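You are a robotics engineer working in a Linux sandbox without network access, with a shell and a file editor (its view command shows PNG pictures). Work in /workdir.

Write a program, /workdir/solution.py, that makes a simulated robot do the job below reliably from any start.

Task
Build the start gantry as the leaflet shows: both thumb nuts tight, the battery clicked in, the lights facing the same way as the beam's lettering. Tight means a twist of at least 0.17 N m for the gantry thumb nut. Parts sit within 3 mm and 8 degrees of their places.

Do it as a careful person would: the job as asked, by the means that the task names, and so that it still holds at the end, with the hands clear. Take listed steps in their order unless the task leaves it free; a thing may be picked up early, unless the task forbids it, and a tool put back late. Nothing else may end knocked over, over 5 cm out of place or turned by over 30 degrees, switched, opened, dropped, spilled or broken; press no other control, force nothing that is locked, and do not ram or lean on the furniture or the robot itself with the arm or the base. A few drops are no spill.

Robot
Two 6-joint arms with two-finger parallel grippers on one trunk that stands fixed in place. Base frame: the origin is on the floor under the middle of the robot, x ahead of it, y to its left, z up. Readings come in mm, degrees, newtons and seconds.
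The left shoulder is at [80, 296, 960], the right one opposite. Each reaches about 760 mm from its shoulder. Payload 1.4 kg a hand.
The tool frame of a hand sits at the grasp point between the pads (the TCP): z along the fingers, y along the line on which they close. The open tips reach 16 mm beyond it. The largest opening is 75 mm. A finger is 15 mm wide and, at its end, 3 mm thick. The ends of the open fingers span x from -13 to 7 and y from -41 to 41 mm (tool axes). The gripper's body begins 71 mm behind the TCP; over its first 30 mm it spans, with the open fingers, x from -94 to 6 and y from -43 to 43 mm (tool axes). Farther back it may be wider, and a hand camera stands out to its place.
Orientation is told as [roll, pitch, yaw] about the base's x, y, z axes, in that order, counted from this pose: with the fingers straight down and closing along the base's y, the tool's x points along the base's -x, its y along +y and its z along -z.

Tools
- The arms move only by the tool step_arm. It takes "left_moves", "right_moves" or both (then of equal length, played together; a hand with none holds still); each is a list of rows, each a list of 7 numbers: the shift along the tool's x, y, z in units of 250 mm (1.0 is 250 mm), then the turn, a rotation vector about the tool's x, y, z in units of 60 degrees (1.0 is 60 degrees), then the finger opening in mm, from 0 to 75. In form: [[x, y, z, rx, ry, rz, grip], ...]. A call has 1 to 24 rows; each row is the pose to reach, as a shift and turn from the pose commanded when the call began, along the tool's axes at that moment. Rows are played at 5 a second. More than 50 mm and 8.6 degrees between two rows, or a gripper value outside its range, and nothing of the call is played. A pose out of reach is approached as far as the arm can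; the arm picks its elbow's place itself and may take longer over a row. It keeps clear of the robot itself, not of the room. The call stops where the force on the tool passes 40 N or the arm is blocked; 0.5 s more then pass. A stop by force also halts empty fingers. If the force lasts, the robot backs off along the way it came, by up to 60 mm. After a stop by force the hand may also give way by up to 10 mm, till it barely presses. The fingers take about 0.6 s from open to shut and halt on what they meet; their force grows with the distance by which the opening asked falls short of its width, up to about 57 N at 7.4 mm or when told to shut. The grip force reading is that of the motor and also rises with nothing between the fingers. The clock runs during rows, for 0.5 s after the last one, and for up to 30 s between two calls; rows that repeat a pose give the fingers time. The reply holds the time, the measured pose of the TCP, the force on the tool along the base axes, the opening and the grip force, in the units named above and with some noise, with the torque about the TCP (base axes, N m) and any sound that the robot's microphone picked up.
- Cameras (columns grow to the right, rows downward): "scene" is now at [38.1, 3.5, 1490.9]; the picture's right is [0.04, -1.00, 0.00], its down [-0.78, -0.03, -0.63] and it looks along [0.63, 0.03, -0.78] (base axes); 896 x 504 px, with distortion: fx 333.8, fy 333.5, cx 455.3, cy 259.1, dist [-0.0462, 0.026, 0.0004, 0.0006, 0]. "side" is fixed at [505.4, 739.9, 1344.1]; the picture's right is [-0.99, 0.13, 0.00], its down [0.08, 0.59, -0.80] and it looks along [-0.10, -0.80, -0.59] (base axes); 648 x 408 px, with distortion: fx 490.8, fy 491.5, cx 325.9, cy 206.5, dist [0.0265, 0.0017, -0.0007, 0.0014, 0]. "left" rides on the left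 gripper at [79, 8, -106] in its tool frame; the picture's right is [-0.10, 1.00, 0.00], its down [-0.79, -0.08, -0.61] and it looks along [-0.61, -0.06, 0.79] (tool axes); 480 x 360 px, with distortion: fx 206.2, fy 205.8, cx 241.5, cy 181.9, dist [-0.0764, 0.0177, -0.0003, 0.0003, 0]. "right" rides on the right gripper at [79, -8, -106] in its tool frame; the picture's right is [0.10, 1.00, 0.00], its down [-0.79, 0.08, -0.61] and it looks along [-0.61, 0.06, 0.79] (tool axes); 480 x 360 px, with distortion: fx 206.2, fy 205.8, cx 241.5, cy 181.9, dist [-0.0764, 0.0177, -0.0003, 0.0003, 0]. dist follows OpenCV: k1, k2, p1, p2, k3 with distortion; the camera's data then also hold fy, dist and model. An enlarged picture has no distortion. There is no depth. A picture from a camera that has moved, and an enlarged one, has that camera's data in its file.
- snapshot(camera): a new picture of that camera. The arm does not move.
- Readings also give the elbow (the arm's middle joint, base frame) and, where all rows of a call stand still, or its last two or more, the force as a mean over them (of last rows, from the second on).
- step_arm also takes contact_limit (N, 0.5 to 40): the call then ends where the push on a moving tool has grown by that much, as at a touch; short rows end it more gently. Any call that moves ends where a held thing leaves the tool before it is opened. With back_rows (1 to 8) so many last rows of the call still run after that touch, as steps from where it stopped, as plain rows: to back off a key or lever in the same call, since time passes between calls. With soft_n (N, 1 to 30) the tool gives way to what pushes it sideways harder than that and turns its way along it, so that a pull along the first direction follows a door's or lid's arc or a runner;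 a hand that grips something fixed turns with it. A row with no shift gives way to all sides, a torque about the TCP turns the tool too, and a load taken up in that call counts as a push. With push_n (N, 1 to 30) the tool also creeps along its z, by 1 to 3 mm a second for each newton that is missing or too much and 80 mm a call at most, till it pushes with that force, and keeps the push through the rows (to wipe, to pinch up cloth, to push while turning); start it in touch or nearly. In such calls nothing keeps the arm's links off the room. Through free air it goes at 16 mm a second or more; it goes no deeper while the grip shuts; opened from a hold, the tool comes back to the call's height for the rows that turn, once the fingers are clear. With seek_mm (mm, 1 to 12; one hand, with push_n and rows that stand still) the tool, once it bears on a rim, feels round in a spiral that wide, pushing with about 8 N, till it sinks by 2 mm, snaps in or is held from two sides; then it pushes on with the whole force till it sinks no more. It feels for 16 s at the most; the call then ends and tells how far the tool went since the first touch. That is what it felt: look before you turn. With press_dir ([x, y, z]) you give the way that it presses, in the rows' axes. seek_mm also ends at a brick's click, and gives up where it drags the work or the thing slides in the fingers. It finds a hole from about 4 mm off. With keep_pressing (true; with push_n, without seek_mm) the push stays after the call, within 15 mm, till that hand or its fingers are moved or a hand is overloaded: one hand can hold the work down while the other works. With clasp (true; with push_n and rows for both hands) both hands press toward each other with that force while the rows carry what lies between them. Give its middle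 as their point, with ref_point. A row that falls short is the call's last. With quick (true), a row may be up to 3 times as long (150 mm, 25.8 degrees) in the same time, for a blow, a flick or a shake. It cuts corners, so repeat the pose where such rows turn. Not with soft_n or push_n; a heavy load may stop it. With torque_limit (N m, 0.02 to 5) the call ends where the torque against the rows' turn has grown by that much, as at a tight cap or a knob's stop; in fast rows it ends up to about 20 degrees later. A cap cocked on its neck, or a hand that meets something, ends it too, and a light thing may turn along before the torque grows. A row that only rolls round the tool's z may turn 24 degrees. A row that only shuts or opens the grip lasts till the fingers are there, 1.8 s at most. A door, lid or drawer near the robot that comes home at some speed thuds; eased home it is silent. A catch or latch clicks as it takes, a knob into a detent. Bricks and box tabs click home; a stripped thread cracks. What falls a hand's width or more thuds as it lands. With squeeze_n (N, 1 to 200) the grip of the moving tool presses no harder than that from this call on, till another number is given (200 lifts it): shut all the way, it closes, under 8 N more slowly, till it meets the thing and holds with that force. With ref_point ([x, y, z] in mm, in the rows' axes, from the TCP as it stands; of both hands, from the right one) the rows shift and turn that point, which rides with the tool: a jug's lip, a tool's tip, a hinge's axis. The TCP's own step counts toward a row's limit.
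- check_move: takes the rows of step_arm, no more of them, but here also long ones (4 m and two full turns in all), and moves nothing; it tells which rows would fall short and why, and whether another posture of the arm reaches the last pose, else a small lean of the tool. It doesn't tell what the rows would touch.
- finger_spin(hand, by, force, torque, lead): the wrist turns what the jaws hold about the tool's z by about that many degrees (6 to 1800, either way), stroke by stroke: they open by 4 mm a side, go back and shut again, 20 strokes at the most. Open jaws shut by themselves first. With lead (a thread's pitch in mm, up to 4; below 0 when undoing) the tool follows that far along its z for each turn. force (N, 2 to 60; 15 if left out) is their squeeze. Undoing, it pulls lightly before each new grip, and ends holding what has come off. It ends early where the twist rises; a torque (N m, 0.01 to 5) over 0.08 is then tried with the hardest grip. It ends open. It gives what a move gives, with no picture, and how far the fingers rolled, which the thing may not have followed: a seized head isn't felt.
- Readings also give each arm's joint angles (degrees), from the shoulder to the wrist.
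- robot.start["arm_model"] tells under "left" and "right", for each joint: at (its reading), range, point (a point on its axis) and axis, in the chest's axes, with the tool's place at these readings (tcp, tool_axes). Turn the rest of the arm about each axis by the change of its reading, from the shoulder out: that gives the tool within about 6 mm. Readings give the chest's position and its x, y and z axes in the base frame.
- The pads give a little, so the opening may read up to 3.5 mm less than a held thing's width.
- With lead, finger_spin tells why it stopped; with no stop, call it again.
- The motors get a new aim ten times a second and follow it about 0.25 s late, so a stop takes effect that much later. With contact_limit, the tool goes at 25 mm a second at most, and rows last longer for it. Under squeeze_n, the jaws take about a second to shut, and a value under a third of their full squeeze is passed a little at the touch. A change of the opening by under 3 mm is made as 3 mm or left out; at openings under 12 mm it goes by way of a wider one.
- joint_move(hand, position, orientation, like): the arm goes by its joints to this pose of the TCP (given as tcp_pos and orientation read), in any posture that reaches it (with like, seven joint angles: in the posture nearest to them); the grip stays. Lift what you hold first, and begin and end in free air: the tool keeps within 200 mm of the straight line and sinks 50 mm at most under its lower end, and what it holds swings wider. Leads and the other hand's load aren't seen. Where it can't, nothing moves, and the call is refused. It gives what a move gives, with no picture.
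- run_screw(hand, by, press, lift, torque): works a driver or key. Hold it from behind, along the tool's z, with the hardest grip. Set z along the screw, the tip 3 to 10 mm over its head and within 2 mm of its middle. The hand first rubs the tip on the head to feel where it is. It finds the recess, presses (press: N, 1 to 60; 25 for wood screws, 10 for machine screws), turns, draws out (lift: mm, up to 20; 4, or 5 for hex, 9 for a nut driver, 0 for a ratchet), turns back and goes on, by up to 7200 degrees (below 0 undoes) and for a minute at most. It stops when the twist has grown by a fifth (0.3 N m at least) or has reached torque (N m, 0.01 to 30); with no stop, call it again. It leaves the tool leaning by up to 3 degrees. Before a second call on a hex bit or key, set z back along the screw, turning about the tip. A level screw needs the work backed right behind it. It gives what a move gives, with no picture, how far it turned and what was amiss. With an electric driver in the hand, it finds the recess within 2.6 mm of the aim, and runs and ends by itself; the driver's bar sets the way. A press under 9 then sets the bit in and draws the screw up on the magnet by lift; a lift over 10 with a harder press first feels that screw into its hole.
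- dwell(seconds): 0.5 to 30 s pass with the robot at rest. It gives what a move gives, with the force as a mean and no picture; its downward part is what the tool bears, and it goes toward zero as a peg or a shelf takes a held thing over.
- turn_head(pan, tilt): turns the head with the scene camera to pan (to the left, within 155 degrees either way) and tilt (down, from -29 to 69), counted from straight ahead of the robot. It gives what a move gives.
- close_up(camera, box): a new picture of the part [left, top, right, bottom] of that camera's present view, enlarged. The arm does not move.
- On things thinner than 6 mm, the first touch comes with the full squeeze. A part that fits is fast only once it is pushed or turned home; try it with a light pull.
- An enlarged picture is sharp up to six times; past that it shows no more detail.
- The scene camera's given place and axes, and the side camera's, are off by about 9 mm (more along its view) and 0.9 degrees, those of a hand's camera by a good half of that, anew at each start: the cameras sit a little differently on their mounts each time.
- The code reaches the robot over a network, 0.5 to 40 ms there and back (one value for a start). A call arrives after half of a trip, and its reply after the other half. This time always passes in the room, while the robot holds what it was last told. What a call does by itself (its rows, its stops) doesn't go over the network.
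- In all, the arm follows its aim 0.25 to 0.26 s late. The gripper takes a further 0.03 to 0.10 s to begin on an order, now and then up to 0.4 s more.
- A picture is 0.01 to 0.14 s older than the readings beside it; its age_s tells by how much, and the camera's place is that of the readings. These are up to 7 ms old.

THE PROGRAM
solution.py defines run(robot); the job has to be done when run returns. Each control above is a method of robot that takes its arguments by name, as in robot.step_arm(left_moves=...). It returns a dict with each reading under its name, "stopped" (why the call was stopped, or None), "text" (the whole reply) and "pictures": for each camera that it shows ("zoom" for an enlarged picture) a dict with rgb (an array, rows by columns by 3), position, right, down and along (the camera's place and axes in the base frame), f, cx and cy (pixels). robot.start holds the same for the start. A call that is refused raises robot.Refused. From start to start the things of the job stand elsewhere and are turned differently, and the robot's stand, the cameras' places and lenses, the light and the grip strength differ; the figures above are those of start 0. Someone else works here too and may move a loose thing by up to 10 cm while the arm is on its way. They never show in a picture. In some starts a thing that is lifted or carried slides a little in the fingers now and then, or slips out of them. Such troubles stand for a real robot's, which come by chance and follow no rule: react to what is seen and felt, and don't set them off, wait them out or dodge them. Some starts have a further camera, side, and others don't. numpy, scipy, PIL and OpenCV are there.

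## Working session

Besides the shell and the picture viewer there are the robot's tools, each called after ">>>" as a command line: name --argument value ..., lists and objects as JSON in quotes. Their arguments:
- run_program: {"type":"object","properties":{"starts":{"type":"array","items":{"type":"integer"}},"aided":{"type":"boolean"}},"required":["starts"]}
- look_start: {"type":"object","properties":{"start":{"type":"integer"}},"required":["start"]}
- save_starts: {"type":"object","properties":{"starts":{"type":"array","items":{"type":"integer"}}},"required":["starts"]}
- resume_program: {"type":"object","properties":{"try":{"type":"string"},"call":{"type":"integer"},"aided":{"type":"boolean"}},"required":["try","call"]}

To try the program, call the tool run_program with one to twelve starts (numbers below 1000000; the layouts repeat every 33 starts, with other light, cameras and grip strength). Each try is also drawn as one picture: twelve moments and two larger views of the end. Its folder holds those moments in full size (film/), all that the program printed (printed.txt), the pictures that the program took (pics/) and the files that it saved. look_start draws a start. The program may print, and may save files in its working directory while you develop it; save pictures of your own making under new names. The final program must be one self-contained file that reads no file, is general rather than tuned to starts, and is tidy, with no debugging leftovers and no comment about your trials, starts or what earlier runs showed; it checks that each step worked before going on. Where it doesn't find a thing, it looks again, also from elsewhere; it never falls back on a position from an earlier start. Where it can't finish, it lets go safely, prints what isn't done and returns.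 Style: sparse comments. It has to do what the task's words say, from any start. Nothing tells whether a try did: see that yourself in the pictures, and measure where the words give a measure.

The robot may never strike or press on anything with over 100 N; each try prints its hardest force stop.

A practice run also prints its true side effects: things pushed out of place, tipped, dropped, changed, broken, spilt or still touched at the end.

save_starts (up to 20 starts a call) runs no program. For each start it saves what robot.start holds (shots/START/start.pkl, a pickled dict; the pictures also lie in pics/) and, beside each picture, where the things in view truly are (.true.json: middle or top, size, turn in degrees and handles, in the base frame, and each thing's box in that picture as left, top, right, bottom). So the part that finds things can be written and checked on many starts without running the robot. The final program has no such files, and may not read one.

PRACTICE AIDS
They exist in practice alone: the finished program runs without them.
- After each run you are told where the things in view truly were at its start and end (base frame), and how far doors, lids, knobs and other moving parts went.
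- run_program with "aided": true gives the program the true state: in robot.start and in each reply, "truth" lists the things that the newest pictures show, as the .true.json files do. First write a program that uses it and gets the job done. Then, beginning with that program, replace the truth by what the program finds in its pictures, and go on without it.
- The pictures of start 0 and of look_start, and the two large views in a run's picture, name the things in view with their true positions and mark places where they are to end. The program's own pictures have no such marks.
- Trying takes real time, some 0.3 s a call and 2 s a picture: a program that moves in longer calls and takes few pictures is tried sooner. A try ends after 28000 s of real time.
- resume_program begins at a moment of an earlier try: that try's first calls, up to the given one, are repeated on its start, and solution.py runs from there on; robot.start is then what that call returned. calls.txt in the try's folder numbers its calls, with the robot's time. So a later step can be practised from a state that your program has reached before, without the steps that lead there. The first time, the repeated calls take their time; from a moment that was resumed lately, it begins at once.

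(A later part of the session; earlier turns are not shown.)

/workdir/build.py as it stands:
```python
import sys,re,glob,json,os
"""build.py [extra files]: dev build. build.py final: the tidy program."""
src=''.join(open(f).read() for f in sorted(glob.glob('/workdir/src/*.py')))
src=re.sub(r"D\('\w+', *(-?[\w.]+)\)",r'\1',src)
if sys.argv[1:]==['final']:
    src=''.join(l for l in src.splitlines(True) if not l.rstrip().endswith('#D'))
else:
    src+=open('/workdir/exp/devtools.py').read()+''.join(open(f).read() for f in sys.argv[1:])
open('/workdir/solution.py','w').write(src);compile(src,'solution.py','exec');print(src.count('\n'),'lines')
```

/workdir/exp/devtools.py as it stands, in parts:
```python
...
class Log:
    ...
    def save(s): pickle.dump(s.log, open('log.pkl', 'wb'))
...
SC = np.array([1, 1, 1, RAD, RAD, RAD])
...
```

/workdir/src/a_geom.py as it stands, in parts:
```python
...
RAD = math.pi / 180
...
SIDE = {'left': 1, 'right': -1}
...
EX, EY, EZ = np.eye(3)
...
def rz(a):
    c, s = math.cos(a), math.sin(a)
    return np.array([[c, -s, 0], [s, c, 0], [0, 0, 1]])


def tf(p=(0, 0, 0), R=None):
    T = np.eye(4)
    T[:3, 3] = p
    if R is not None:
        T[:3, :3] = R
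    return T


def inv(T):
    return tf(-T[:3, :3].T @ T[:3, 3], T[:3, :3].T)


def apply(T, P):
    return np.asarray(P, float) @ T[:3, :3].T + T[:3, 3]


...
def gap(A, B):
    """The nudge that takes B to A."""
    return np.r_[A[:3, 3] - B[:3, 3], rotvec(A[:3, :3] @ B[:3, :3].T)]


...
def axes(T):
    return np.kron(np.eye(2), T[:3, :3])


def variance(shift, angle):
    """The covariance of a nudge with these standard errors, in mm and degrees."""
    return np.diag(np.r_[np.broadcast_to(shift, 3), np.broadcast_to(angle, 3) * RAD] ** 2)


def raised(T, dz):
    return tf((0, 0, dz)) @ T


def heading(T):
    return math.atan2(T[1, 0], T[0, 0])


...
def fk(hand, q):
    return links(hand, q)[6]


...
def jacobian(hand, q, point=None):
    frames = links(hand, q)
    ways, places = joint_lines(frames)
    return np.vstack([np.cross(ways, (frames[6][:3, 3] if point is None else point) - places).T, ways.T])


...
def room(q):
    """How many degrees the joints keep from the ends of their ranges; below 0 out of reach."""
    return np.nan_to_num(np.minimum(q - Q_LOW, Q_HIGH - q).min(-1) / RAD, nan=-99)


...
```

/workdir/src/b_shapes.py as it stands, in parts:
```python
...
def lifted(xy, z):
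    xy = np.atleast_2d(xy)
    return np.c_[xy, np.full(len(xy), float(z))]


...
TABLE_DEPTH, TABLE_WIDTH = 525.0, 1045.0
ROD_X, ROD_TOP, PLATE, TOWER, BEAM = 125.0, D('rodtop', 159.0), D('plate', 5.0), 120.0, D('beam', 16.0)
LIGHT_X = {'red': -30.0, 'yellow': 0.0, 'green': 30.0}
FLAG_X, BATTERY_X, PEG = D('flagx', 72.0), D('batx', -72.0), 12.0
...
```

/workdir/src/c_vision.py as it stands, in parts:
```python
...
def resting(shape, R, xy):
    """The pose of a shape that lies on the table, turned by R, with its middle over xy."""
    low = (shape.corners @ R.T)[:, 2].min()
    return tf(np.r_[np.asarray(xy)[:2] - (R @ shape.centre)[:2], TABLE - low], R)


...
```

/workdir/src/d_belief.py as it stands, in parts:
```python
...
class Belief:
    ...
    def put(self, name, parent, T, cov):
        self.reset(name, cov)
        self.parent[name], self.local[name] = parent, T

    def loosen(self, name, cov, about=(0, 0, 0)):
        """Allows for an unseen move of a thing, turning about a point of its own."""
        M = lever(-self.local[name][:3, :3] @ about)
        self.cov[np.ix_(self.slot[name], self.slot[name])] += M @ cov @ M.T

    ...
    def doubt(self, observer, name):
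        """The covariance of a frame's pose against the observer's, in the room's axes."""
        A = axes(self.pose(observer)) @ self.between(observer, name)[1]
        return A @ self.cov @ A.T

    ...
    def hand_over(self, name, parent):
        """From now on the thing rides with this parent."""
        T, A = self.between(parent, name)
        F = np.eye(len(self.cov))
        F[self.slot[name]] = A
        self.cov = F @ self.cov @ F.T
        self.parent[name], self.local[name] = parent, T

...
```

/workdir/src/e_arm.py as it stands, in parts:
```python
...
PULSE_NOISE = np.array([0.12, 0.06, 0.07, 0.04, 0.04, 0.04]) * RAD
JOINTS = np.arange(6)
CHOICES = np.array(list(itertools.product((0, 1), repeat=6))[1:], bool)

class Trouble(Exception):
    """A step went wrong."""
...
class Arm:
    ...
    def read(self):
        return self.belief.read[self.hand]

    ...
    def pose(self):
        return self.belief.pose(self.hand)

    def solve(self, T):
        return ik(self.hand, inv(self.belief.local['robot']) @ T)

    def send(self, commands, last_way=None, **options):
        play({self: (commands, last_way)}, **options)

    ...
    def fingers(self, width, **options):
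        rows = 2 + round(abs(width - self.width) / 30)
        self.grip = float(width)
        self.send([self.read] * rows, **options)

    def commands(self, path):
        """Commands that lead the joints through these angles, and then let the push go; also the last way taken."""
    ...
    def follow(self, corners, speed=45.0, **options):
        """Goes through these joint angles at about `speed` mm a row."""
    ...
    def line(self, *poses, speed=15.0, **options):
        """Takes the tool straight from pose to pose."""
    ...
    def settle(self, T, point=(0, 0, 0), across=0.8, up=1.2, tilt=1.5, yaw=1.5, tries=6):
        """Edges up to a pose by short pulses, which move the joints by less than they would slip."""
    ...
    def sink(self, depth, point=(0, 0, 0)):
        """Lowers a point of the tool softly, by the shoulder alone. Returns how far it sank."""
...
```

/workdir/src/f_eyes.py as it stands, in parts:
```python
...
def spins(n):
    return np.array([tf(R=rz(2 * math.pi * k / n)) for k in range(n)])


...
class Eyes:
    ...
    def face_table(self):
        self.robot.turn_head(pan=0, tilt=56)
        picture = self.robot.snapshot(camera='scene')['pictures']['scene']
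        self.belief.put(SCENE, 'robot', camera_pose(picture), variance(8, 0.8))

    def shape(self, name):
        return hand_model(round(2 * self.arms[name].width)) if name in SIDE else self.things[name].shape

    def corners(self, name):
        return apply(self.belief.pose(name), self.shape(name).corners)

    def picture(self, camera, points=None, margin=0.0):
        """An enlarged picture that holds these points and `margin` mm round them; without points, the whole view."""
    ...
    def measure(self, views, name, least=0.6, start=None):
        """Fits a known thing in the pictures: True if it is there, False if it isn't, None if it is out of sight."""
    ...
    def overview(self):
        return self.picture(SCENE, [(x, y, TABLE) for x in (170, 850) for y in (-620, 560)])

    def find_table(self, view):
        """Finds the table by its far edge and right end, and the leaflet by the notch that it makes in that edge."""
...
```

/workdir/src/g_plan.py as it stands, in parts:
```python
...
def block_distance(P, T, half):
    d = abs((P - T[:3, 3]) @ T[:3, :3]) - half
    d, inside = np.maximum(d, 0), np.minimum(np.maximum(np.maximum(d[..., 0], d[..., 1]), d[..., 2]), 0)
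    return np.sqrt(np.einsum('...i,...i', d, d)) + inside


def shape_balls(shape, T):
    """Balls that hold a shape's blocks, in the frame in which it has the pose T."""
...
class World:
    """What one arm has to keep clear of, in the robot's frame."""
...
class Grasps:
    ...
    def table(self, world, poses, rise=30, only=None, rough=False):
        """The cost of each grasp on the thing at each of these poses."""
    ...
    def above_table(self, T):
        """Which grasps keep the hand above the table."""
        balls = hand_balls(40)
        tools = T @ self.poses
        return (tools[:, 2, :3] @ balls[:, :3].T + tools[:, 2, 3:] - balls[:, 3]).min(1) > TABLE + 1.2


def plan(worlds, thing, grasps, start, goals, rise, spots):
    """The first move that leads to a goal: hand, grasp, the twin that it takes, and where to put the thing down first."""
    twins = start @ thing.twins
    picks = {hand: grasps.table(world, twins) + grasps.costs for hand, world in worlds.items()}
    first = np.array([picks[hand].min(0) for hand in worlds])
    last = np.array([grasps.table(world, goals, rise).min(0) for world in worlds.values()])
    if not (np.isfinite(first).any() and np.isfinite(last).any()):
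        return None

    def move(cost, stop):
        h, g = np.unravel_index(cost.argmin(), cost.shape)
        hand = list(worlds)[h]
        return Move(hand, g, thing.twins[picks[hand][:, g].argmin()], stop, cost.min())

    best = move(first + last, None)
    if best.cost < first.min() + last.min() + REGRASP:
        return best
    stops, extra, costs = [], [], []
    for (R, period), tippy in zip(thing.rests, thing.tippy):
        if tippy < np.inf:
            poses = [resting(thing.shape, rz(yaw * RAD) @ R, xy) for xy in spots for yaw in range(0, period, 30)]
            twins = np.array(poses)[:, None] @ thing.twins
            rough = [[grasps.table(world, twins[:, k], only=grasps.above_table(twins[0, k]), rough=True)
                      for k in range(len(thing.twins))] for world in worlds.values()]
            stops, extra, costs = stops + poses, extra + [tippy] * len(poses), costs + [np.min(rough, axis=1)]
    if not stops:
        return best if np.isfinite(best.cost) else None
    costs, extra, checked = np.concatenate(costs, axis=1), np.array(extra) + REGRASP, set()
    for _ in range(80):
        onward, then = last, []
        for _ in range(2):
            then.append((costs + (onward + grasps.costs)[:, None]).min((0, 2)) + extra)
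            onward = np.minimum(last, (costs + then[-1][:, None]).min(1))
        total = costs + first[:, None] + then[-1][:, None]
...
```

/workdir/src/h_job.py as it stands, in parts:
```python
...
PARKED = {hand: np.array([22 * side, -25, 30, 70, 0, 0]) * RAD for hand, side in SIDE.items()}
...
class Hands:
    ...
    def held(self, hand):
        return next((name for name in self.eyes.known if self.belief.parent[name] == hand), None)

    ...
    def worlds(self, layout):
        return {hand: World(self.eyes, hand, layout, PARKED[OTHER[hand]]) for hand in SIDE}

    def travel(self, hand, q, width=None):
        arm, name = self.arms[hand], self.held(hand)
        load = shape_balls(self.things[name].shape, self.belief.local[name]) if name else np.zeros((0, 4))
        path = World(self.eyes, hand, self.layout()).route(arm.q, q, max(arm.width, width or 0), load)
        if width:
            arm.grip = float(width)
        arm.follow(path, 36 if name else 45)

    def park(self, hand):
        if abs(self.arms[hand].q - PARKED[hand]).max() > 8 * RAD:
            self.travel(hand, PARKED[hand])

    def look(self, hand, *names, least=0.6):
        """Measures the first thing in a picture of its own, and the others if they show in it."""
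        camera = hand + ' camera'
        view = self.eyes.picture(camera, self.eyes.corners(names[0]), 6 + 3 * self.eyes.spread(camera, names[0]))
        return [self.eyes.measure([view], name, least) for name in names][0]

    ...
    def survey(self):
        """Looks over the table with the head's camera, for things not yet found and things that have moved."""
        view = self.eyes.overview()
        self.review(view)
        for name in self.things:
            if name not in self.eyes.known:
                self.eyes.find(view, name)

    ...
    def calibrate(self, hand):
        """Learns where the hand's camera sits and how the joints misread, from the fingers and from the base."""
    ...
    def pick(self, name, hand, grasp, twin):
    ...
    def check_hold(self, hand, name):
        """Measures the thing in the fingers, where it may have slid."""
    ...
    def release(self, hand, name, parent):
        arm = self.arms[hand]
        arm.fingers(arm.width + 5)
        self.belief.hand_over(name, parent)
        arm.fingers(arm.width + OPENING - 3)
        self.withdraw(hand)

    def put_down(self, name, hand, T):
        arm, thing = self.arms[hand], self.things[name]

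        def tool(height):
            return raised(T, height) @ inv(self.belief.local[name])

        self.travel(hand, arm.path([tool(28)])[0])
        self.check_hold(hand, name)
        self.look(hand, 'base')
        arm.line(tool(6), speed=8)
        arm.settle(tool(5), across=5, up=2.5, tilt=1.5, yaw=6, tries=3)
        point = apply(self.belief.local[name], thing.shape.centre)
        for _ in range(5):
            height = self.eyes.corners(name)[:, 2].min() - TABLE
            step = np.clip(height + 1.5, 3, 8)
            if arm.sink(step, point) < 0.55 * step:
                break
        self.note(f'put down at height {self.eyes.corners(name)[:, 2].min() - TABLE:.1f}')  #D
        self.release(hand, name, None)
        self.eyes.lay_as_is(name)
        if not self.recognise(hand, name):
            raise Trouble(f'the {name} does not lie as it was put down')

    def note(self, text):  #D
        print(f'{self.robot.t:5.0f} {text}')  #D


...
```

>>> run_program --starts '[7]'

```text
start 7: the program ran to its end; ended at 123 s after 95 calls; force stops 0; side effects: none; picture: runs/014_start7/film.png
truly, at the start (base frame, mm): gantry base middle [452.0, 15.0, 820.0], turned -88.0 degrees; gantry beam middle [268.0, 172.0, 751.0], turned -90.0 degrees; truss tower middle [418.0, 280.0, 800.0], turned -79.0 degrees; truss tower middle [656.0, 235.0, 800.0], turned -91.0 degrees; red start light middle [475.0, -262.0, 760.0], turned 160.0 degrees; yellow start light middle [536.0, -51.0, 760.0], turned 79.0 degrees; green start light middle [344.0, 2.0, 760.0], turned 6.0 degrees; chequered flag middle [352.0, -37.0, 784.0], turned 175.0 degrees; gantry thumb nut middle [368.0, 163.0, 746.0], turned -70.0 degrees; gantry thumb nut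 middle [530.0, 136.0, 746.0], turned -145.0 degrees; block battery middle [407.0, 378.0, 749.0], turned 36.0 degrees; start gantry leaflet middle [653.0, -31.0, 883.0], turned -91.0 degrees
truly, at the end (base frame, mm): gantry base middle [452.0, 15.0, 820.0], turned -88.0 degrees; gantry beam middle [268.0, 172.0, 751.0], turned -90.0 degrees; truss tower middle [418.0, 280.0, 800.0], turned -79.0 degrees; truss tower middle [656.0, 235.0, 800.0], turned -91.0 degrees; red start light middle [475.0, -262.0, 760.0], turned 160.0 degrees; yellow start light middle [536.0, -51.0, 760.0], turned 79.0 degrees; green start light middle [344.0, 2.0, 760.0], turned 6.0 degrees; chequered flag middle [352.0, -37.0, 784.0], turned 175.0 degrees; gantry thumb nut middle [368.0, 163.0, 746.0], turned -70.0 degrees; gantry thumb nut middle [530.0, 136.0, 746.0], turned -145.0 degrees; block battery middle [407.0, 378.0, 749.0], turned 36.0 degrees; start gantry leaflet middle [653.0, -31.0, 883.0], turned -91.0 degrees
truly, parts that move: pedal bin lid turns from 0 (shut) to 94 (open) degrees: -0 at the start, -0 to -0 on the way, -0 at the end
```

```bash
cd /workdir && grep -v '^      f' runs/014_start7/log.txt | cut -c7-
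```

```text
[39] lean 0 roll 0 z 745.3 lever [   0.   -422.05 -191.44   44.81    0.66    0.21]
[40]   F5 moved [ 0.01  0.1   0.02 -0.56 -0.01  0.  ] lag [-0.01  1.42  0.67 -0.72 -0.01 -0.01] f [-2.1, 0.6, 2.8] m [-0.02, 0.01, 0.02] tcp [ 1.87  0.16 -1.2 ]
[41]   F10 moved [-0.05  0.61  0.69 -1.71  0.01  0.03] lag [ 0.05  2.41  0.68 -0.86 -0.05 -0.04] f [2.0, 1.5, 6.4] m [-0.04, 0.06, 0.04] tcp [ 1.03 -0.26 -8.12]
[42]   F15 moved [ 0.04  0.69  0.73 -1.75 -0.04  0.02] lag [-0.04  3.84  1.33 -2.1  -0.02 -0.04] f [2.6, 0.7, 12.2] m [-0.03, 0.07, 0.0] tcp [ 0.72 -0.36 -8.86]
[43]   F20 moved [ 0.03  0.73  0.78 -1.85 -0.04  0.02] lag [-0.03  5.32  1.96 -3.28 -0.03 -0.04] f [-0.9, -0.5, 16.2] m [0.01, 0.09, -0.03] tcp [ 0.69 -0.36 -9.39]
[44]   F10 moved [-0.03  0.64  0.69 -1.73 -0.01  0.03] lag [ 0.03  2.39  0.68 -0.84 -0.03 -0.05] f [0.3, -0.1, 7.2] m [0.01, 0.0, -0.03] tcp [ 0.92 -0.28 -8.72]
[45]   F0 moved [ 0.02  0.52  0.61 -0.81  0.01  0.01] lag [-0.02 -0.52 -0.61  0.81 -0.01 -0.01] f [-0.2, 0.0, -0.7] m [0.01, -0.08, -0.01] tcp [-2.04 -0.55 -7.38]
[52] lean 0 roll 90 z 737.4 lever [   0.   -412.39 -205.12   10.17  -44.38    0.98]
[53]   F5 moved [-0.01 -0.04  0.06 -0.13  0.21  0.  ] lag [ 0.01  1.52  0.67 -0.16  1.06 -0.03] f [0.9, -0.1, 5.3] m [0.05, 0.05, -0.06] tcp [ 0.09  0.24 -0.1 ]
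[54]   F10 moved [ 0.08  0.04  0.12 -0.2   0.31 -0.02] lag [-0.08  2.92  1.35 -0.38  2.23 -0.04] f [0.1, -0.3, 9.6] m [0.06, -0.02, -0.02] tcp [-0.2   0.68 -0.75]
[55]   F15 moved [ 0.01  0.07  0.12 -0.16  0.4   0.  ] lag [-0.01  4.36  2.08 -0.71  3.41 -0.09] f [-0.2, -0.4, 14.2] m [0.08, -0.02, -0.03] tcp [-0.53  0.92 -1.11]
[56]   F20 moved [-0.03  0.17  0.13 -0.16  0.52 -0.01] lag [ 0.03  5.73  2.81 -1.    4.57 -0.1 ] f [-0.8, -0.6, 18.5] m [0.13, -0.07, 0.01] tcp [-0.93  1.2  -1.9 ]
[57]   F10 moved [-0.03  0.02  0.11 -0.2   0.35 -0.02] lag [ 0.03  2.93  1.36 -0.39  2.19 -0.03] f [0.1, -0.4, 10.0] m [0.12, -0.07, 0.04] tcp [-0.46  1.09 -1.25]
[58]   F0 moved [ 0.01 -0.14  0.04 -0.03  0.01  0.01] lag [-0.01  0.14 -0.04  0.03 -0.01 -0.01] f [-0.9, -0.1, -0.5] m [0.09, -0.07, 0.05] tcp [-0.16  0.37 -0.18]
[64] lean 25 roll 0 z 740.6 lever [   0.   -424.62 -251.38  -62.95    0.15   -0.01]
[65]   F5 moved [ 0.12 -0.02  0.03  0.04 -0.1   0.01] lag [-0.12  1.55  0.87  1.77  0.09 -0.01] f [0.1, 0.5, 5.6] m [0.01, 0.05, 0.01] tcp [-0.21 -0.16 -0.03]
[66]   F10 moved [ 0.05  0.07  0.02  0.14 -0.04 -0.03] lag [-0.05  2.97  1.79  3.47  0.03  0.03] f [-0.6, 0.0, 8.6] m [-0.04, -0.01, -0.03] tcp [-0.69 -0.13 -0.63]
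[67]   F15 moved [ 0.04  0.14  0.09  0.38 -0.02 -0.03] lag [-0.04  4.42  2.61  5.03  0.    0.03] f [-1.0, 0.1, 13.7] m [-0.01, -0.07, -0.01] tcp [-2.22 -0.24 -1.63]
[68]   F20 moved [ 0.07  0.17  0.16  0.55 -0.12 -0.06] lag [-0.07  5.91  3.44  6.67  0.1   0.06] f [-0.4, -0.1, 18.2] m [-0.01, -0.07, -0.02] tcp [-3.47 -0.49 -2.26]
[69]   F10 moved [ 0.07  0.06  0.05  0.15 -0.01  0.03] lag [-0.07  2.98  1.75  3.46  0.   -0.03] f [-1.0, -0.2, 9.8] m [-0.01, -0.09, 0.0] tcp [-1.47 -0.16 -1.22]
[70]   F0 moved [ 0.11 -0.06 -0.06  0.06 -0.04  0.01] lag [-0.11  0.06  0.06 -0.06  0.04 -0.01] f [-3.0, -1.2, 2.4] m [0.07, -0.04, -0.05] tcp [-0.33 -0.11 -0.35]
[76] lean 20 roll -70 z 740.2 lever [   0.   -426.3  -250.4   -64.93   43.13   13.46]
[77]   F5 moved [ 0.01 -0.01  0.03  0.08 -0.18 -0.06] lag [-0.01  1.54  0.86  1.79 -1.06 -0.33] f [-0.2, -0.1, 5.2] m [0.02, 0.07, 0.05] tcp [-0.34 -0.23 -0.18]
[78]   F10 moved [ 0.11  0.09  0.07  0.17 -0.37 -0.08] lag [-0.11  2.97  1.72  3.55 -2.1  -0.69] f [-1.2, -0.5, 8.6] m [0.06, -0.02, 0.05] tcp [-1.08 -0.71 -1.15]
[79]   F15 moved [ 0.04  0.12  0.12  0.42 -0.39 -0.1 ] lag [-0.04  4.46  2.57  5.16 -3.32 -1.06] f [0.5, 0.9, 13.3] m [0.04, 0.0, 0.01] tcp [-2.37 -0.84 -1.81]
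[80]   F20 moved [ 0.09  0.26  0.1   0.56 -0.48 -0.18] lag [-0.09  5.85  3.49  6.88 -4.46 -1.36] f [-1.8, -0.4, 17.9] m [0.11, -0.09, 0.01] tcp [-3.28 -1.21 -2.96]
[81]   F10 moved [ 0.11  0.05  0.07  0.19 -0.36 -0.08] lag [-0.11  3.01  1.72  3.53 -2.11 -0.69] f [0.2, 0.4, 10.8] m [0.06, -0.06, 0.01] tcp [-1.66 -0.95 -1.77]
[82]   F0 moved [ 0.1  -0.04  0.01 -0.01 -0.04  0.04] lag [-0.1   0.04 -0.01  0.01  0.04 -0.04] f [-1.3, -1.2, 2.4] m [-0.03, -0.04, -0.02] tcp [-0.44 -0.24 -0.84]
[89] lean 0 roll -60 z 737.8 lever [  -0.   -414.92 -194.73   30.58   35.62   -0.79]
[90]   F5 moved [-0.06 -0.03 -0.01 -0.09 -0.18 -0.02] lag [ 0.06  1.51  0.71 -0.79 -0.84  0.05] f [-1.3, 0.4, 4.4] m [-0.02, -0.04, -0.01] tcp [ 0.29 -0.43  0.02]
[91]   F10 moved [-0.    0.03  0.08 -0.22 -0.31 -0.04] lag [ 0.    2.94  1.32 -1.53 -1.73  0.08] f [0.1, -0.1, 9.9] m [-0.04, -0.05, 0.06] tcp [ 0.15 -0.81 -0.7 ]
[92]   F15 moved [-0.    0.09  0.12 -0.26 -0.39 -0.04] lag [ 0.    4.37  1.98 -2.37 -2.67  0.11] f [-0.6, 1.3, 13.7] m [-0.12, -0.04, 0.02] tcp [-0.2  -0.98 -1.35]
[93]   F20 moved [-0.09  0.13  0.15 -0.27 -0.39 -0.04] lag [ 0.09  5.82  2.64 -3.24 -3.69  0.13] f [0.9, -0.4, 19.8] m [-0.07, -0.02, -0.01] tcp [-0.49 -0.9  -1.72]
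[94]   F10 moved [-0.05  0.05  0.04 -0.18 -0.32 -0.02] lag [ 0.05  2.92  1.35 -1.57 -1.72  0.07] f [-2.5, -0.4, 10.0] m [-0.03, -0.1, 0.01] tcp [-0.06 -0.91 -1.1 ]
[95]   F0 moved [-0.07 -0.05 -0.08 -0.01 -0.02 -0.03] lag [0.07 0.05 0.08 0.01 0.02 0.03] f [-2.1, 0.5, 1.2] m [-0.04, -0.03, -0.02] tcp [ 0.27 -0.49 -0.24]
```

```bash
cd /workdir
python3 - <<'E'
import re
p='/workdir/src/e_arm.py';s=open(p).read()
s=s.replace("""JOINTS = np.arange(6)
""","""STIFFNESS = np.array([80, 80, 80, 10, 10, 10.0])
JOINTS = np.arange(6)
""")
s=s.rstrip()+'''

    def strain(self, force, point=(0, 0, 0), torque=(0, 0, 0)):
        """How far the commands must lead the joints for a point of the tool to push so, in N and N m."""
        J = jacobian(self.hand, self.q, apply(self.pose, point))
        return J.T @ np.r_[np.asarray(force) / 1000, torque] / STIFFNESS

    def press(self, force, point=(0, 0, 0)):
        start, lead = self.read, self.strain(-force * EZ, point)
        self.send([start + lead * k for k in (0.3, 0.6, 1, 1)])

    def relax(self):
        self.send([self.read] * 2)

    def wiggle(self, point, radius, force):
        """Rubs a point of the tool round a widening circle, with a light push down."""
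        J = jacobian(self.hand, self.q, apply(self.pose, point))[:2, 3:5]
        start, push = self.read, self.strain(-force * EZ, point)
        push[1] = max(push[1], self.pulse[1, 1] + 0.3 * RAD)
        rows = []
        for a in np.linspace(0, 6 * math.pi, 19):
            step = np.zeros(6)
            reach = self.trail[1, 3:5] + radius * (0.4 + 0.1 * a / math.pi) / np.maximum(np.linalg.norm(J, axis=0), 120)
            step[3:] = np.r_[reach * (math.cos(a), math.sin(a)), 2 * RAD * math.sin(1.5 * a)]
            rows.append(start + push + step)
        self.send(rows + [start + push] * 2)
'''
open(p,'w').write(s)

p='/workdir/src/g_plan.py';s=open(p).read()
old=s[s.index("def plan(worlds"):s.index("    def move(cost, stop):")]
new='''def plan(worlds, thing, grasps, start, goals, rise, rests, now=None):
    """The first move that leads to a goal: hand, grasp, the twin that it takes, and where to put the thing down first.

    `rests` gives the poses in which it may be put down, by tilt. With the worlds as they are `now`, a first move is
    made in those, and has to end on the table."""
    twins = start @ thing.twins
    picks = {hand: grasps.table(world, twins) + grasps.costs for hand, world in (now or worlds).items()}
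    first = np.array([picks[hand].min(0) for hand in worlds])
    last = np.array([grasps.table(world, goals, rise).min(0) for world in worlds.values()])
    if not (np.isfinite(first).any() and np.isfinite(last).any()):
        return None

'''
s=s.replace(old,new)
s=s.replace("""    best = move(first + last, None)
""","""    best = move(first + last + (np.inf if now else 0), None)
""")
old=s[s.index("    for (R, period), tippy in zip(thing.rests, thing.tippy):"):s.index("    if not stops:")]
new='''    for poses, tippy in rests():
        twins = poses[:, None] @ thing.twins
        rough = [[grasps.table(world, twins[:, k], only=grasps.above_table(twins[0, k]), rough=True)
                  for k in range(len(thing.twins))] for world in worlds.values()]
        stops, extra, costs = stops + list(poses), extra + list(tippy), costs + [np.min(rough, axis=1)]
'''
s=s.replace(old,new)
open(p,'w').write(s)

p='/workdir/src/h_job.py';s=open(p).read()
s=s.replace('''    def travel(self, hand, q, width=None):''','''    def elbow_room(self, name, poses, layout):
        """How far a thing would keep from the others and from the table's edges, at each of these poses."""
        balls = shape_balls(self.things[name].shape, tf())
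        P = balls[:, :3] @ poses[:, :3, :3].swapaxes(1, 2) + poses[:, None, :3, 3]
        x, y, _ = np.moveaxis(apply(inv(self.pose('table')), P), -1, 0)
        spare = np.min([-x - 20, x + TABLE_DEPTH - 10, y - 20, TABLE_WIDTH - y - 20], axis=0)
        for other, T in layout.items():
            for B, half in self.things[other].shape.blocks:
                spare = np.minimum(spare, block_distance(P, T @ B, half))
        return (spare - balls[:, 3]).min(1)

    def rests(self, name, layout):
        """Free poses in which to put a thing down, tilt by tilt, with what each costs."""
        thing = self.things[name]
        grid = lifted(list(itertools.product(range(260, 541, 20), range(-380, 381, 20))), 0)
        remote = np.hypot(grid[:, 0] - 380, np.maximum(abs(grid[:, 1]) - 60, 0) / 2)
        for (R, period), tippy in zip(thing.rests, thing.tippy):
            poses, costs = [], []
            for yaw in range(0, period, 30) if tippy < np.inf else ():
                options = np.tile(resting(thing.shape, rz(yaw * RAD) @ R, (0, 0)), (len(grid), 1, 1))
                options[:, :3, 3] += grid
                if not poses or thing.shape.reach > 60:
                    spare = self.elbow_room(name, options, layout)
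                merit = np.where(spare > 22, np.minimum(spare, 90) - 0.4 * remote, -np.inf)
                for _ in range(10):
                    if merit.max() > -np.inf:
                        k = merit.argmax()
                        poses.append(options[k])
                        costs.append(tippy + 10 / spare[k])
                        merit[np.linalg.norm(grid - grid[k], axis=1) < 75] = -np.inf
            if poses:
                yield np.array(poses), costs

    def travel(self, hand, q, width=None):''')
old=s[s.index("        point = apply(self.belief.local[name], thing.shape.centre)"):s.index("        self.note(f'put down at height")]
new='''        point = apply(self.belief.local[name], thing.shape.centre)
        for _ in range(4):
            if arm.sink(9, point) < 3.5:
                break
        arm.relax()
'''
s=s.replace(old,new)
open(p,'w').write(s)
E
cat > src/i_build.py <<'E'


# ---------------------------------------------------------------- building

# A part's place on its parent, with the poses that fill it, and how high above it the part begins to enter.
Seat = collections.namedtuple('Seat', 'parent poses entry tips')
NUT_SEAT = PLATE + TOWER + BEAM


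def all_seats():
    def at(xs, z, twins=spins(1)):
        return np.vstack([tf((x, 0, z)) @ twins for x in xs])

    rods, middle = (-ROD_X, ROD_X), np.zeros((1, 3))
    seats = {'tower ' + n: Seat('base', at(rods, PLATE, spins(4)), ROD_TOP - PLATE, middle) for n in '12'}
    seats['beam'] = Seat('base', at([0], PLATE + TOWER, spins(2)), ROD_TOP - PLATE - TOWER, np.outer(rods, EX))
    seats.update({'nut ' + n: Seat('base', at(rods, NUT_SEAT, spins(24)), ROD_TOP - NUT_SEAT, middle) for n in '12'})
    seats['battery'] = Seat('beam', at([BATTERY_X], BEAM, spins(2)), 7.0, middle)
    seats.update({colour + ' light': Seat('beam', at([x], BEAM - PEG), PEG, middle) for colour, x in LIGHT_X.items()})
    seats['flag'] = Seat('beam', at([FLAG_X], BEAM - PEG), PEG, middle)
    return seats


class Builder(Hands):
    """Fits the parts to the gantry."""

    def __init__(self, robot):
        super().__init__(robot)
        self.seats, self.fitted = all_seats(), []

    def free_seats(self, name):
        seat = self.seats[name]
        taken = [self.belief.local[other][:3, 3] for other in self.fitted if other[:-1] == name[:-1]]
        return np.array([S for S in seat.poses if all(np.linalg.norm(S[:3, 3] - p) > 50 for p in taken)])

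    def goals(self, name, parent_pose):
        """Where the hand has to bring a part, and how far it must be able to rise from there."""
        entry = self.seats[name].entry
        return parent_pose @ self.free_seats(name), entry + 20

    def mount(self, name):
        thing, seat = self.things[name], self.seats[name]
        for _ in range(4):
            layout = self.layout(name)
            goals, rise = self.goals(name, self.pose(seat.parent))
            move = plan(self.worlds(layout), thing, self.grasps[name], self.pose(name), goals, rise,
                        lambda: self.rests(name, layout))
            if move is None:
                raise Trouble(f'no way was found to bring the {name} to its place')
            self.note(f'== {name}: {move.hand} cost {move.cost:.1f} tilt {math.acos(-(self.pose(name) @ move.twin @ self.grasps[name].poses[move.grasp])[2, 2]) / RAD:.0f} stop {None if move.stop is None else move.stop[:3, 3]}')  #D
            self.pick(name, move.hand, move.grasp, move.twin)
            if move.stop is None:
                cost = self.grasps[name].table(World(self.eyes, move.hand, layout), goals, rise)[:, move.grasp]
                return self.insert(name, move.hand, self.free_seats(name)[cost.argmin()])
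            self.put_down(name, move.hand, move.stop)
        raise Trouble(f'the {name} was not brought into a fit grasp')

    def offset(self, name, S):
        """How a part lies against a seat, in the parent's axes."""
        return gap(inv(self.pose(self.seats[name].parent)) @ self.pose(name), S)

    def watch(self, hand, name, S):
        """Measures a part and its parent together, close up at the place where they meet."""
        seat, camera = self.seats[name], hand + ' camera'
        mouths = apply(raised(self.pose(seat.parent) @ S, seat.entry), seat.tips)
        views = [self.eyes.picture(camera, np.vstack([self.eyes.corners(name), mouths]), 8)]
        found = self.eyes.measure(views, name)
        views.insert(0, self.eyes.picture(camera, self.eyes.corners(seat.parent), 6))
        return self.eyes.measure(views, seat.parent) and found

    def insert(self, name, hand, S):
        arm, seat, belief = self.arms[hand], self.seats[name], self.belief

        def tool(height):
            return raised(self.pose(seat.parent) @ S, height) @ inv(belief.local[name])

        self.travel(hand, arm.path([tool(seat.entry + 20)])[0])
        self.check_hold(hand, name)
        self.look(hand, seat.parent)
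        for attempt in range(6):
            arm.line(tool(seat.entry + 4), speed=8)
            tip = belief.local[name][:3, 3]
            for _ in range(2):
                self.watch(hand, name, S)
                arc = jacobian(hand, arm.q, apply(arm.pose, tip))[:3, 1]
                if arm.settle(tf(np.r_[3 * arc[:2] / arc[2], 0]) @ tool(seat.entry + 3), tip, across=0.4, tilt=1.2, yaw=1.2) and _:
                    break
            self.note(f'aligned {self.offset(name, S) / SC} sd {np.sqrt(np.diag(belief.doubt(seat.parent, name))) / SC}')  #D
            arm.sink(11, tip)
            self.note(f'sunk {self.offset(name, S) / SC}')  #D
            self.watch(hand, name, S)
            self.note(f'seen {self.offset(name, S) / SC}')  #D
            if self.offset(name, S)[2] > seat.entry - 2.5:
                arm.wiggle(tip, 1.5, 4)
                self.note(f'wiggled {self.offset(name, S) / SC}')  #D
            if self.offset(name, S)[2] < seat.entry - 2.5 or 'nut' in name:
                break
        else:
            raise Trouble(f'the {name} did not go in')
        self.jostle()
        if 'nut' in name:
            return self.screw(name, hand, S)
        if seat.entry > 20:
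            for height in (90, 14, 0):
                if height < seat.entry - 10:
                    arm.line(tool(height), speed=8)
                    self.note(f'lowered {self.offset(name, S) / SC} {arm.reply[hand + "_contact_force"]}')  #D
                    self.jostle()
                    self.watch(hand, name, S)
        for force in (6, 15, 25, 32) if name == 'battery' else (6,):
            arm.press(force, tip)
            self.note(f'pressed {force} {self.offset(name, S) / SC} {arm.reply[hand + "_contact_force"]} {[l for l in arm.reply["text"].splitlines() if "ound" in l or "lick" in l]}')  #D
        arm.relax()
        self.jostle()
        self.release(hand, name, seat.parent)
        belief.put(name, seat.parent, S, variance((1, 1, 3), (1, 1, 3)))
        self.watch(hand, name, S)
        self.note(f'seated {self.offset(name, S) / SC}')  #D
        self.fitted.append(name)

    def jostle(self):
        self.belief.loosen('base', variance((1, 1, 0.02), (0.02, 0.02, 0.4)))

    def screw(self, name, hand, S):
        arm, belief = self.arms[hand], self.belief
        G = inv(self.pose(name)) @ arm.pose
        turned = 0
        for stroke in range(D('strokes', 8)):
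            height = self.offset(name, S)[2]
            N = tf(apply(self.pose('base') @ S, (0, 0, height)), rz(heading(self.pose(name))))
            angles = np.arange(-240, 241, 8.0)
            path = arm.solve(np.array([N @ tf(R=rz(a * RAD)) @ G for a in angles]))
            ok = room(path) > 4
            lo = hi = 30
            while lo > 0 and ok[lo - 1] and abs(path[lo - 1] - path[lo]).max() < 0.5:
                lo -= 1
            while hi < 60 and ok[hi + 1] and abs(path[hi + 1] - path[hi]).max() < 0.5:
                hi += 1
            if stroke:
                arm.fingers(39)
                belief.hand_over(name, 'base')
                belief.loosen(name, variance((0.5, 0.5, 1.5), (1, 1, 0)))
                self.watch(hand, name, S)
                self.note(f'nut {turned} {self.offset(name, S) / SC}')  #D
                arm.send(*arm.commands(path[31:hi + 1]))
                self.note(f'back {gap(arm.pose, fk(hand, path[hi])) / SC}')  #D
                arm.settle(belief.local['robot'] @ fk(hand, path[hi]), across=1.5, up=1, tilt=3, yaw=10, tries=2)
                arm.fingers(0)
                belief.put(name, hand, inv(G), variance(1, 1))
            first = hi if stroke else 30
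            if first > lo:
                arm.send(*arm.commands(path[lo:first][::-1]))
            turned += 8 * (first - lo)
            self.note(f'turned {turned} {self.offset(name, S) / SC} {arm.reply[hand + "_contact_force"]} {arm.reply[hand + "_moment"]} {[l for l in arm.reply["text"].splitlines() if "ound" in l or "lick" in l]}')  #D
            self.jostle()
        self.release(hand, name, 'base')
        self.fitted.append(name)
E
cat > exp/e10.py <<'E'
def run(robot):
    r = Log(robot); j = Builder(r); b = j.belief; t0 = time.process_time()
    try:
        for h, a in j.arms.items(): a.follow([PARKED[h]])
        j.eyes.face_table(); j.eyes.find_table(j.eyes.overview()); j.survey(); j.note(str(j.eyes.known))
        for h in SIDE: j.calibrate(h)
        j.park('right'); j.survey()
        for name in j.seats:
            try: j.mount(name)
            except Trouble as e:
                j.note(f'TROUBLE {e}'); print(name, e)
                if j.held('left') or j.held('right') or name == 'beam': break
        for h in SIDE: j.park(h)
    except Exception: print(traceback.format_exc())
    r.save(); print('cpu', time.process_time() - t0)
E
python3 build.py exp/e10.py
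cat > lg.sh <<'E'
#!/bin/bash
# lg.sh RUN [a]: notes of a run (a = with vision lines)
for d in runs/$1*; do echo "## $d"; if [ -z "$2" ]; then grep -v '^      f' $d/log.txt; else cat $d/log.txt; fi | sed -E 's/ +/ /g; s/\[ /[/g; s/([0-9]\.[0-9])[0-9]/\1/g'; done
E
chmod +x lg.sh
```

```text
2067 lines
```

>>> run_program --starts '[7,17,28,9]'

```text
start 7: the program ran to its end; ended at 190 s after 181 calls; force stops 0; side effects: none; picture: runs/015_start7/film.png
truly, at the start (base frame, mm): gantry base middle [452.0, 15.0, 820.0], turned -88.0 degrees; gantry beam middle [268.0, 172.0, 751.0], turned -90.0 degrees; truss tower middle [418.0, 280.0, 800.0], turned -79.0 degrees; truss tower middle [656.0, 235.0, 800.0], turned -91.0 degrees; red start light middle [475.0, -262.0, 760.0], turned 160.0 degrees; yellow start light middle [536.0, -51.0, 760.0], turned 79.0 degrees; green start light middle [344.0, 2.0, 760.0], turned 6.0 degrees; chequered flag middle [352.0, -37.0, 784.0], turned 175.0 degrees; gantry thumb nut middle [368.0, 163.0, 746.0], turned -70.0 degrees; gantry thumb nut middle [530.0, 136.0, 746.0], turned -145.0 degrees; block battery middle [407.0, 378.0, 749.0], turned 36.0 degrees; start gantry leaflet middle [653.0, -31.0, 883.0], turned -91.0 degrees
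truly, at the end (base frame, mm): gantry base middle [452.0, 15.0, 820.0], turned -88.0 degrees; gantry beam middle [452.0, 15.0, 871.0], turned -89.0 degrees; truss tower middle [448.0, 140.0, 807.0], turned -89.0 degrees; truss tower middle [656.0, 235.0, 800.0], turned -91.0 degrees; red start light middle [475.0, -262.0, 760.0], turned 160.0 degrees; yellow start light middle [536.0, -51.0, 760.0], turned 79.0 degrees; green start light middle [344.0, 2.0, 760.0], turned 6.0 degrees; chequered flag middle [352.0, -37.0, 784.0], turned 175.0 degrees; gantry thumb nut middle [448.0, 140.0, 895.0], turned -133.0 degrees; gantry thumb nut middle [530.0, 136.0, 746.0], turned -145.0 degrees; block battery middle [407.0, 378.0, 749.0], turned 36.0 degrees; start gantry leaflet middle [653.0, -31.0, 883.0], turned -91.0 degrees
tower 2 the tower 2 is no longer there
nut 1 no way was found to bring the nut 1 to its place
Traceback (most recent call last):
  File "solution.py", line 2061, in run
    try: j.mount(name)
         ~~~~~~~^^^^^^
  File "solution.py", line 1916, in mount
    return self.insert(name, move.hand, self.free_seats(name)[cost.argmin()])
           ~~~~~~~~~~~^^^^^^^^^^^^^^^^^^^^^^^^^^^^^^^^^^^^^^^^^^^^^^^^^^^^^^^
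  File "solution.py", line 1964, in insert
    return self.screw(name, hand, S)
           ~~~~~~~~~~^^^^^^^^^^^^^^^
  File "solution.py", line 2007, in screw
    arm.send(*arm.commands(path[31:hi + 1]))
              ~~~~~~~~~~~~^^^^^^^^^^^^^^^^^
  File "solution.py", line 934, in commands
    return commands + commands[-1:] * 2 + [wanted], way
                                           ^^^^^^
UnboundLocalError: cannot access local variable 'wanted' where it is not associated with a value

cpu 13.950490822999999

start 17: the program ran to its end; ended at 101 s after 103 calls; force stops 0; side effects: none; picture: runs/015_start17/film.png
truly, at the start (base frame, mm): gantry base middle [460.0, 7.0, 820.0], turned -93.0 degrees; gantry beam middle [298.0, -136.0, 751.0], turned 91.0 degrees; truss tower middle [436.0, 299.0, 800.0], turned -64.0 degrees; truss tower middle [596.0, 328.0, 800.0], turned -89.0 degrees; red start light middle [546.0, -274.0, 760.0], turned 125.0 degrees; yellow start light middle [361.0, -64.0, 760.0], turned -35.0 degrees; green start light middle [470.0, -264.0, 760.0], turned 85.0 degrees; chequered flag middle [465.0, -187.0, 784.0], turned 1.0 degrees; gantry thumb nut middle [546.0, 43.0, 746.0], turned 115.0 degrees; gantry thumb nut middle [245.0, 194.0, 746.0], turned 104.0 degrees; block battery middle [357.0, 169.0, 749.0], turned 66.0 degrees; start gantry leaflet middle [665.0, 59.0, 883.0], turned -90.0 degrees
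truly, at the end (base frame, mm): gantry base middle [460.0, 7.0, 820.0], turned -93.0 degrees; gantry beam middle [298.0, -136.0, 751.0], turned 91.0 degrees; truss tower middle [466.0, 131.0, 807.0], turned -93.0 degrees; truss tower middle [596.0, 328.0, 800.0], turned -89.0 degrees; red start light middle [546.0, -274.0, 760.0], turned 125.0 degrees; yellow start light middle [361.0, -64.0, 760.0], turned -35.0 degrees; green start light middle [470.0, -264.0, 760.0], turned 85.0 degrees; chequered flag middle [465.0, -187.0, 784.0], turned 1.0 degrees; gantry thumb nut middle [546.0, 43.0, 746.0], turned 115.0 degrees; gantry thumb nut middle [245.0, 194.0, 746.0], turned 104.0 degrees; block battery middle [357.0, 169.0, 749.0], turned 66.0 degrees; start gantry leaflet middle [665.0, 59.0, 883.0], turned -90.0 degrees; pedal bin lid middle [529.0, 668.0, 573.0], turned to -0.0 degrees (shut 0.0, open 94.0)
truly, parts that move: pedal bin lid turns from 0 (shut) to 94 (open) degrees: -0 at the start, -0 to -0 on the way, -0 at the end
tower 2 the tower 2 is no longer there
beam no way was found to bring the beam to its place
Traceback (most recent call last):
  File "solution.py", line 2065, in run
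    for h in SIDE: j.park(h)
                   ~~~~~~^^^
  File "solution.py", line 1694, in park
    self.travel(hand, PARKED[hand])
    ~~~~~~~~~~~^^^^^^^^^^^^^^^^^^^^
  File "solution.py", line 1687, in travel
    path = World(self.eyes, hand, self.layout()).route(arm.q, q, max(arm.width, width or 0), load)
  File "solution.py", line 1503, in route
    raise Trouble(f'no clear way was found for the {self.hand} arm')
<run_path>.Trouble: no clear way was found for the left arm

cpu 11.67736633

start 28: the program ran to its end; ended at 111 s after 104 calls; force stops 0; side effects: gantry tower is still touched; picture: runs/015_start28/film.png
truly, at the start (base frame, mm): gantry base middle [435.0, 18.0, 820.0], turned -92.0 degrees; gantry beam middle [315.0, 211.0, 751.0], turned 88.0 degrees; truss tower middle [503.0, 273.0, 800.0], turned -63.0 degrees; truss tower middle [584.0, 237.0, 800.0], turned -95.0 degrees; red start light middle [428.0, -432.0, 752.0], turned -82.0 degrees; yellow start light middle [452.0, -194.0, 760.0], turned -23.0 degrees; green start light middle [479.0, -301.0, 752.0], turned 39.0 degrees; chequered flag middle [347.0, -397.0, 784.0], turned -97.0 degrees; gantry thumb nut middle [365.0, 110.0, 746.0], turned -174.0 degrees; gantry thumb nut middle [557.0, 343.0, 746.0], turned 27.0 degrees; block battery middle [427.0, 261.0, 749.0], turned 26.0 degrees; start gantry leaflet middle [581.0, -69.0, 883.0], turned -91.0 degrees
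truly, at the end (base frame, mm): gantry base middle [435.0, 18.0, 820.0], turned -92.0 degrees; gantry beam middle [315.0, 211.0, 751.0], turned 88.0 degrees; truss tower middle [440.0, 143.0, 807.0], turned -92.0 degrees; truss tower middle [178.0, 360.0, 976.0], turned -67.0 degrees; red start light middle [428.0, -432.0, 752.0], turned -82.0 degrees; yellow start light middle [452.0, -194.0, 760.0], turned -23.0 degrees; green start light middle [479.0, -301.0, 752.0], turned 39.0 degrees; chequered flag middle [347.0, -397.0, 784.0], turned -97.0 degrees; gantry thumb nut middle [365.0, 110.0, 746.0], turned -174.0 degrees; gantry thumb nut middle [557.0, 343.0, 746.0], turned 27.0 degrees; block battery middle [427.0, 261.0, 749.0], turned 26.0 degrees
tower 2 the tower 2 has slipped
cpu 9.631789477

start 9: the program ran to its end; ended at 155 s after 145 calls; force stops 0; side effects: none; picture: runs/015_start9/film.png
truly, at the start (base frame, mm): gantry base middle [462.0, 33.0, 820.0], turned -86.0 degrees; gantry beam middle [313.0, 112.0, 751.0], turned -63.0 degrees; truss tower middle [420.0, 273.0, 800.0], turned -91.0 degrees; truss tower middle [624.0, 329.0, 800.0], turned -119.0 degrees; red start light middle [379.0, -398.0, 760.0], turned 105.0 degrees; yellow start light middle [332.0, -242.0, 760.0], turned 2.0 degrees; green start light middle [364.0, -183.0, 760.0], turned 69.0 degrees; chequered flag middle [391.0, -260.0, 784.0], turned -20.0 degrees; gantry thumb nut middle [529.0, 233.0, 746.0], turned 24.0 degrees; gantry thumb nut middle [350.0, 380.0, 746.0], turned -108.0 degrees; block battery middle [433.0, 326.0, 749.0], turned -2.0 degrees; start gantry leaflet middle [663.0, -50.0, 883.0], turned -91.0 degrees
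truly, at the end (base frame, mm): gantry base middle [462.0, 33.0, 820.0], turned -86.0 degrees; gantry beam middle [313.0, 112.0, 751.0], turned -63.0 degrees; truss tower middle [453.0, 158.0, 807.0], turned -85.0 degrees; truss tower middle [471.0, -91.0, 807.0], turned -176.0 degrees; red start light middle [379.0, -398.0, 760.0], turned 105.0 degrees; yellow start light middle [332.0, -242.0, 760.0], turned 2.0 degrees; green start light middle [364.0, -183.0, 760.0], turned 69.0 degrees; chequered flag middle [391.0, -260.0, 784.0], turned -20.0 degrees; gantry thumb nut middle [529.0, 233.0, 746.0], turned 24.0 degrees; gantry thumb nut middle [350.0, 380.0, 746.0], turned -108.0 degrees; block battery middle [433.0, 326.0, 749.0], turned -2.0 degrees
truly, parts that move: pedal bin lid turns from 0 (shut) to 94 (open) degrees: -0 at the start, -0 to -0 on the way, -0 at the end
beam the beam does not lie as expected
cpu 15.199524537999999
```

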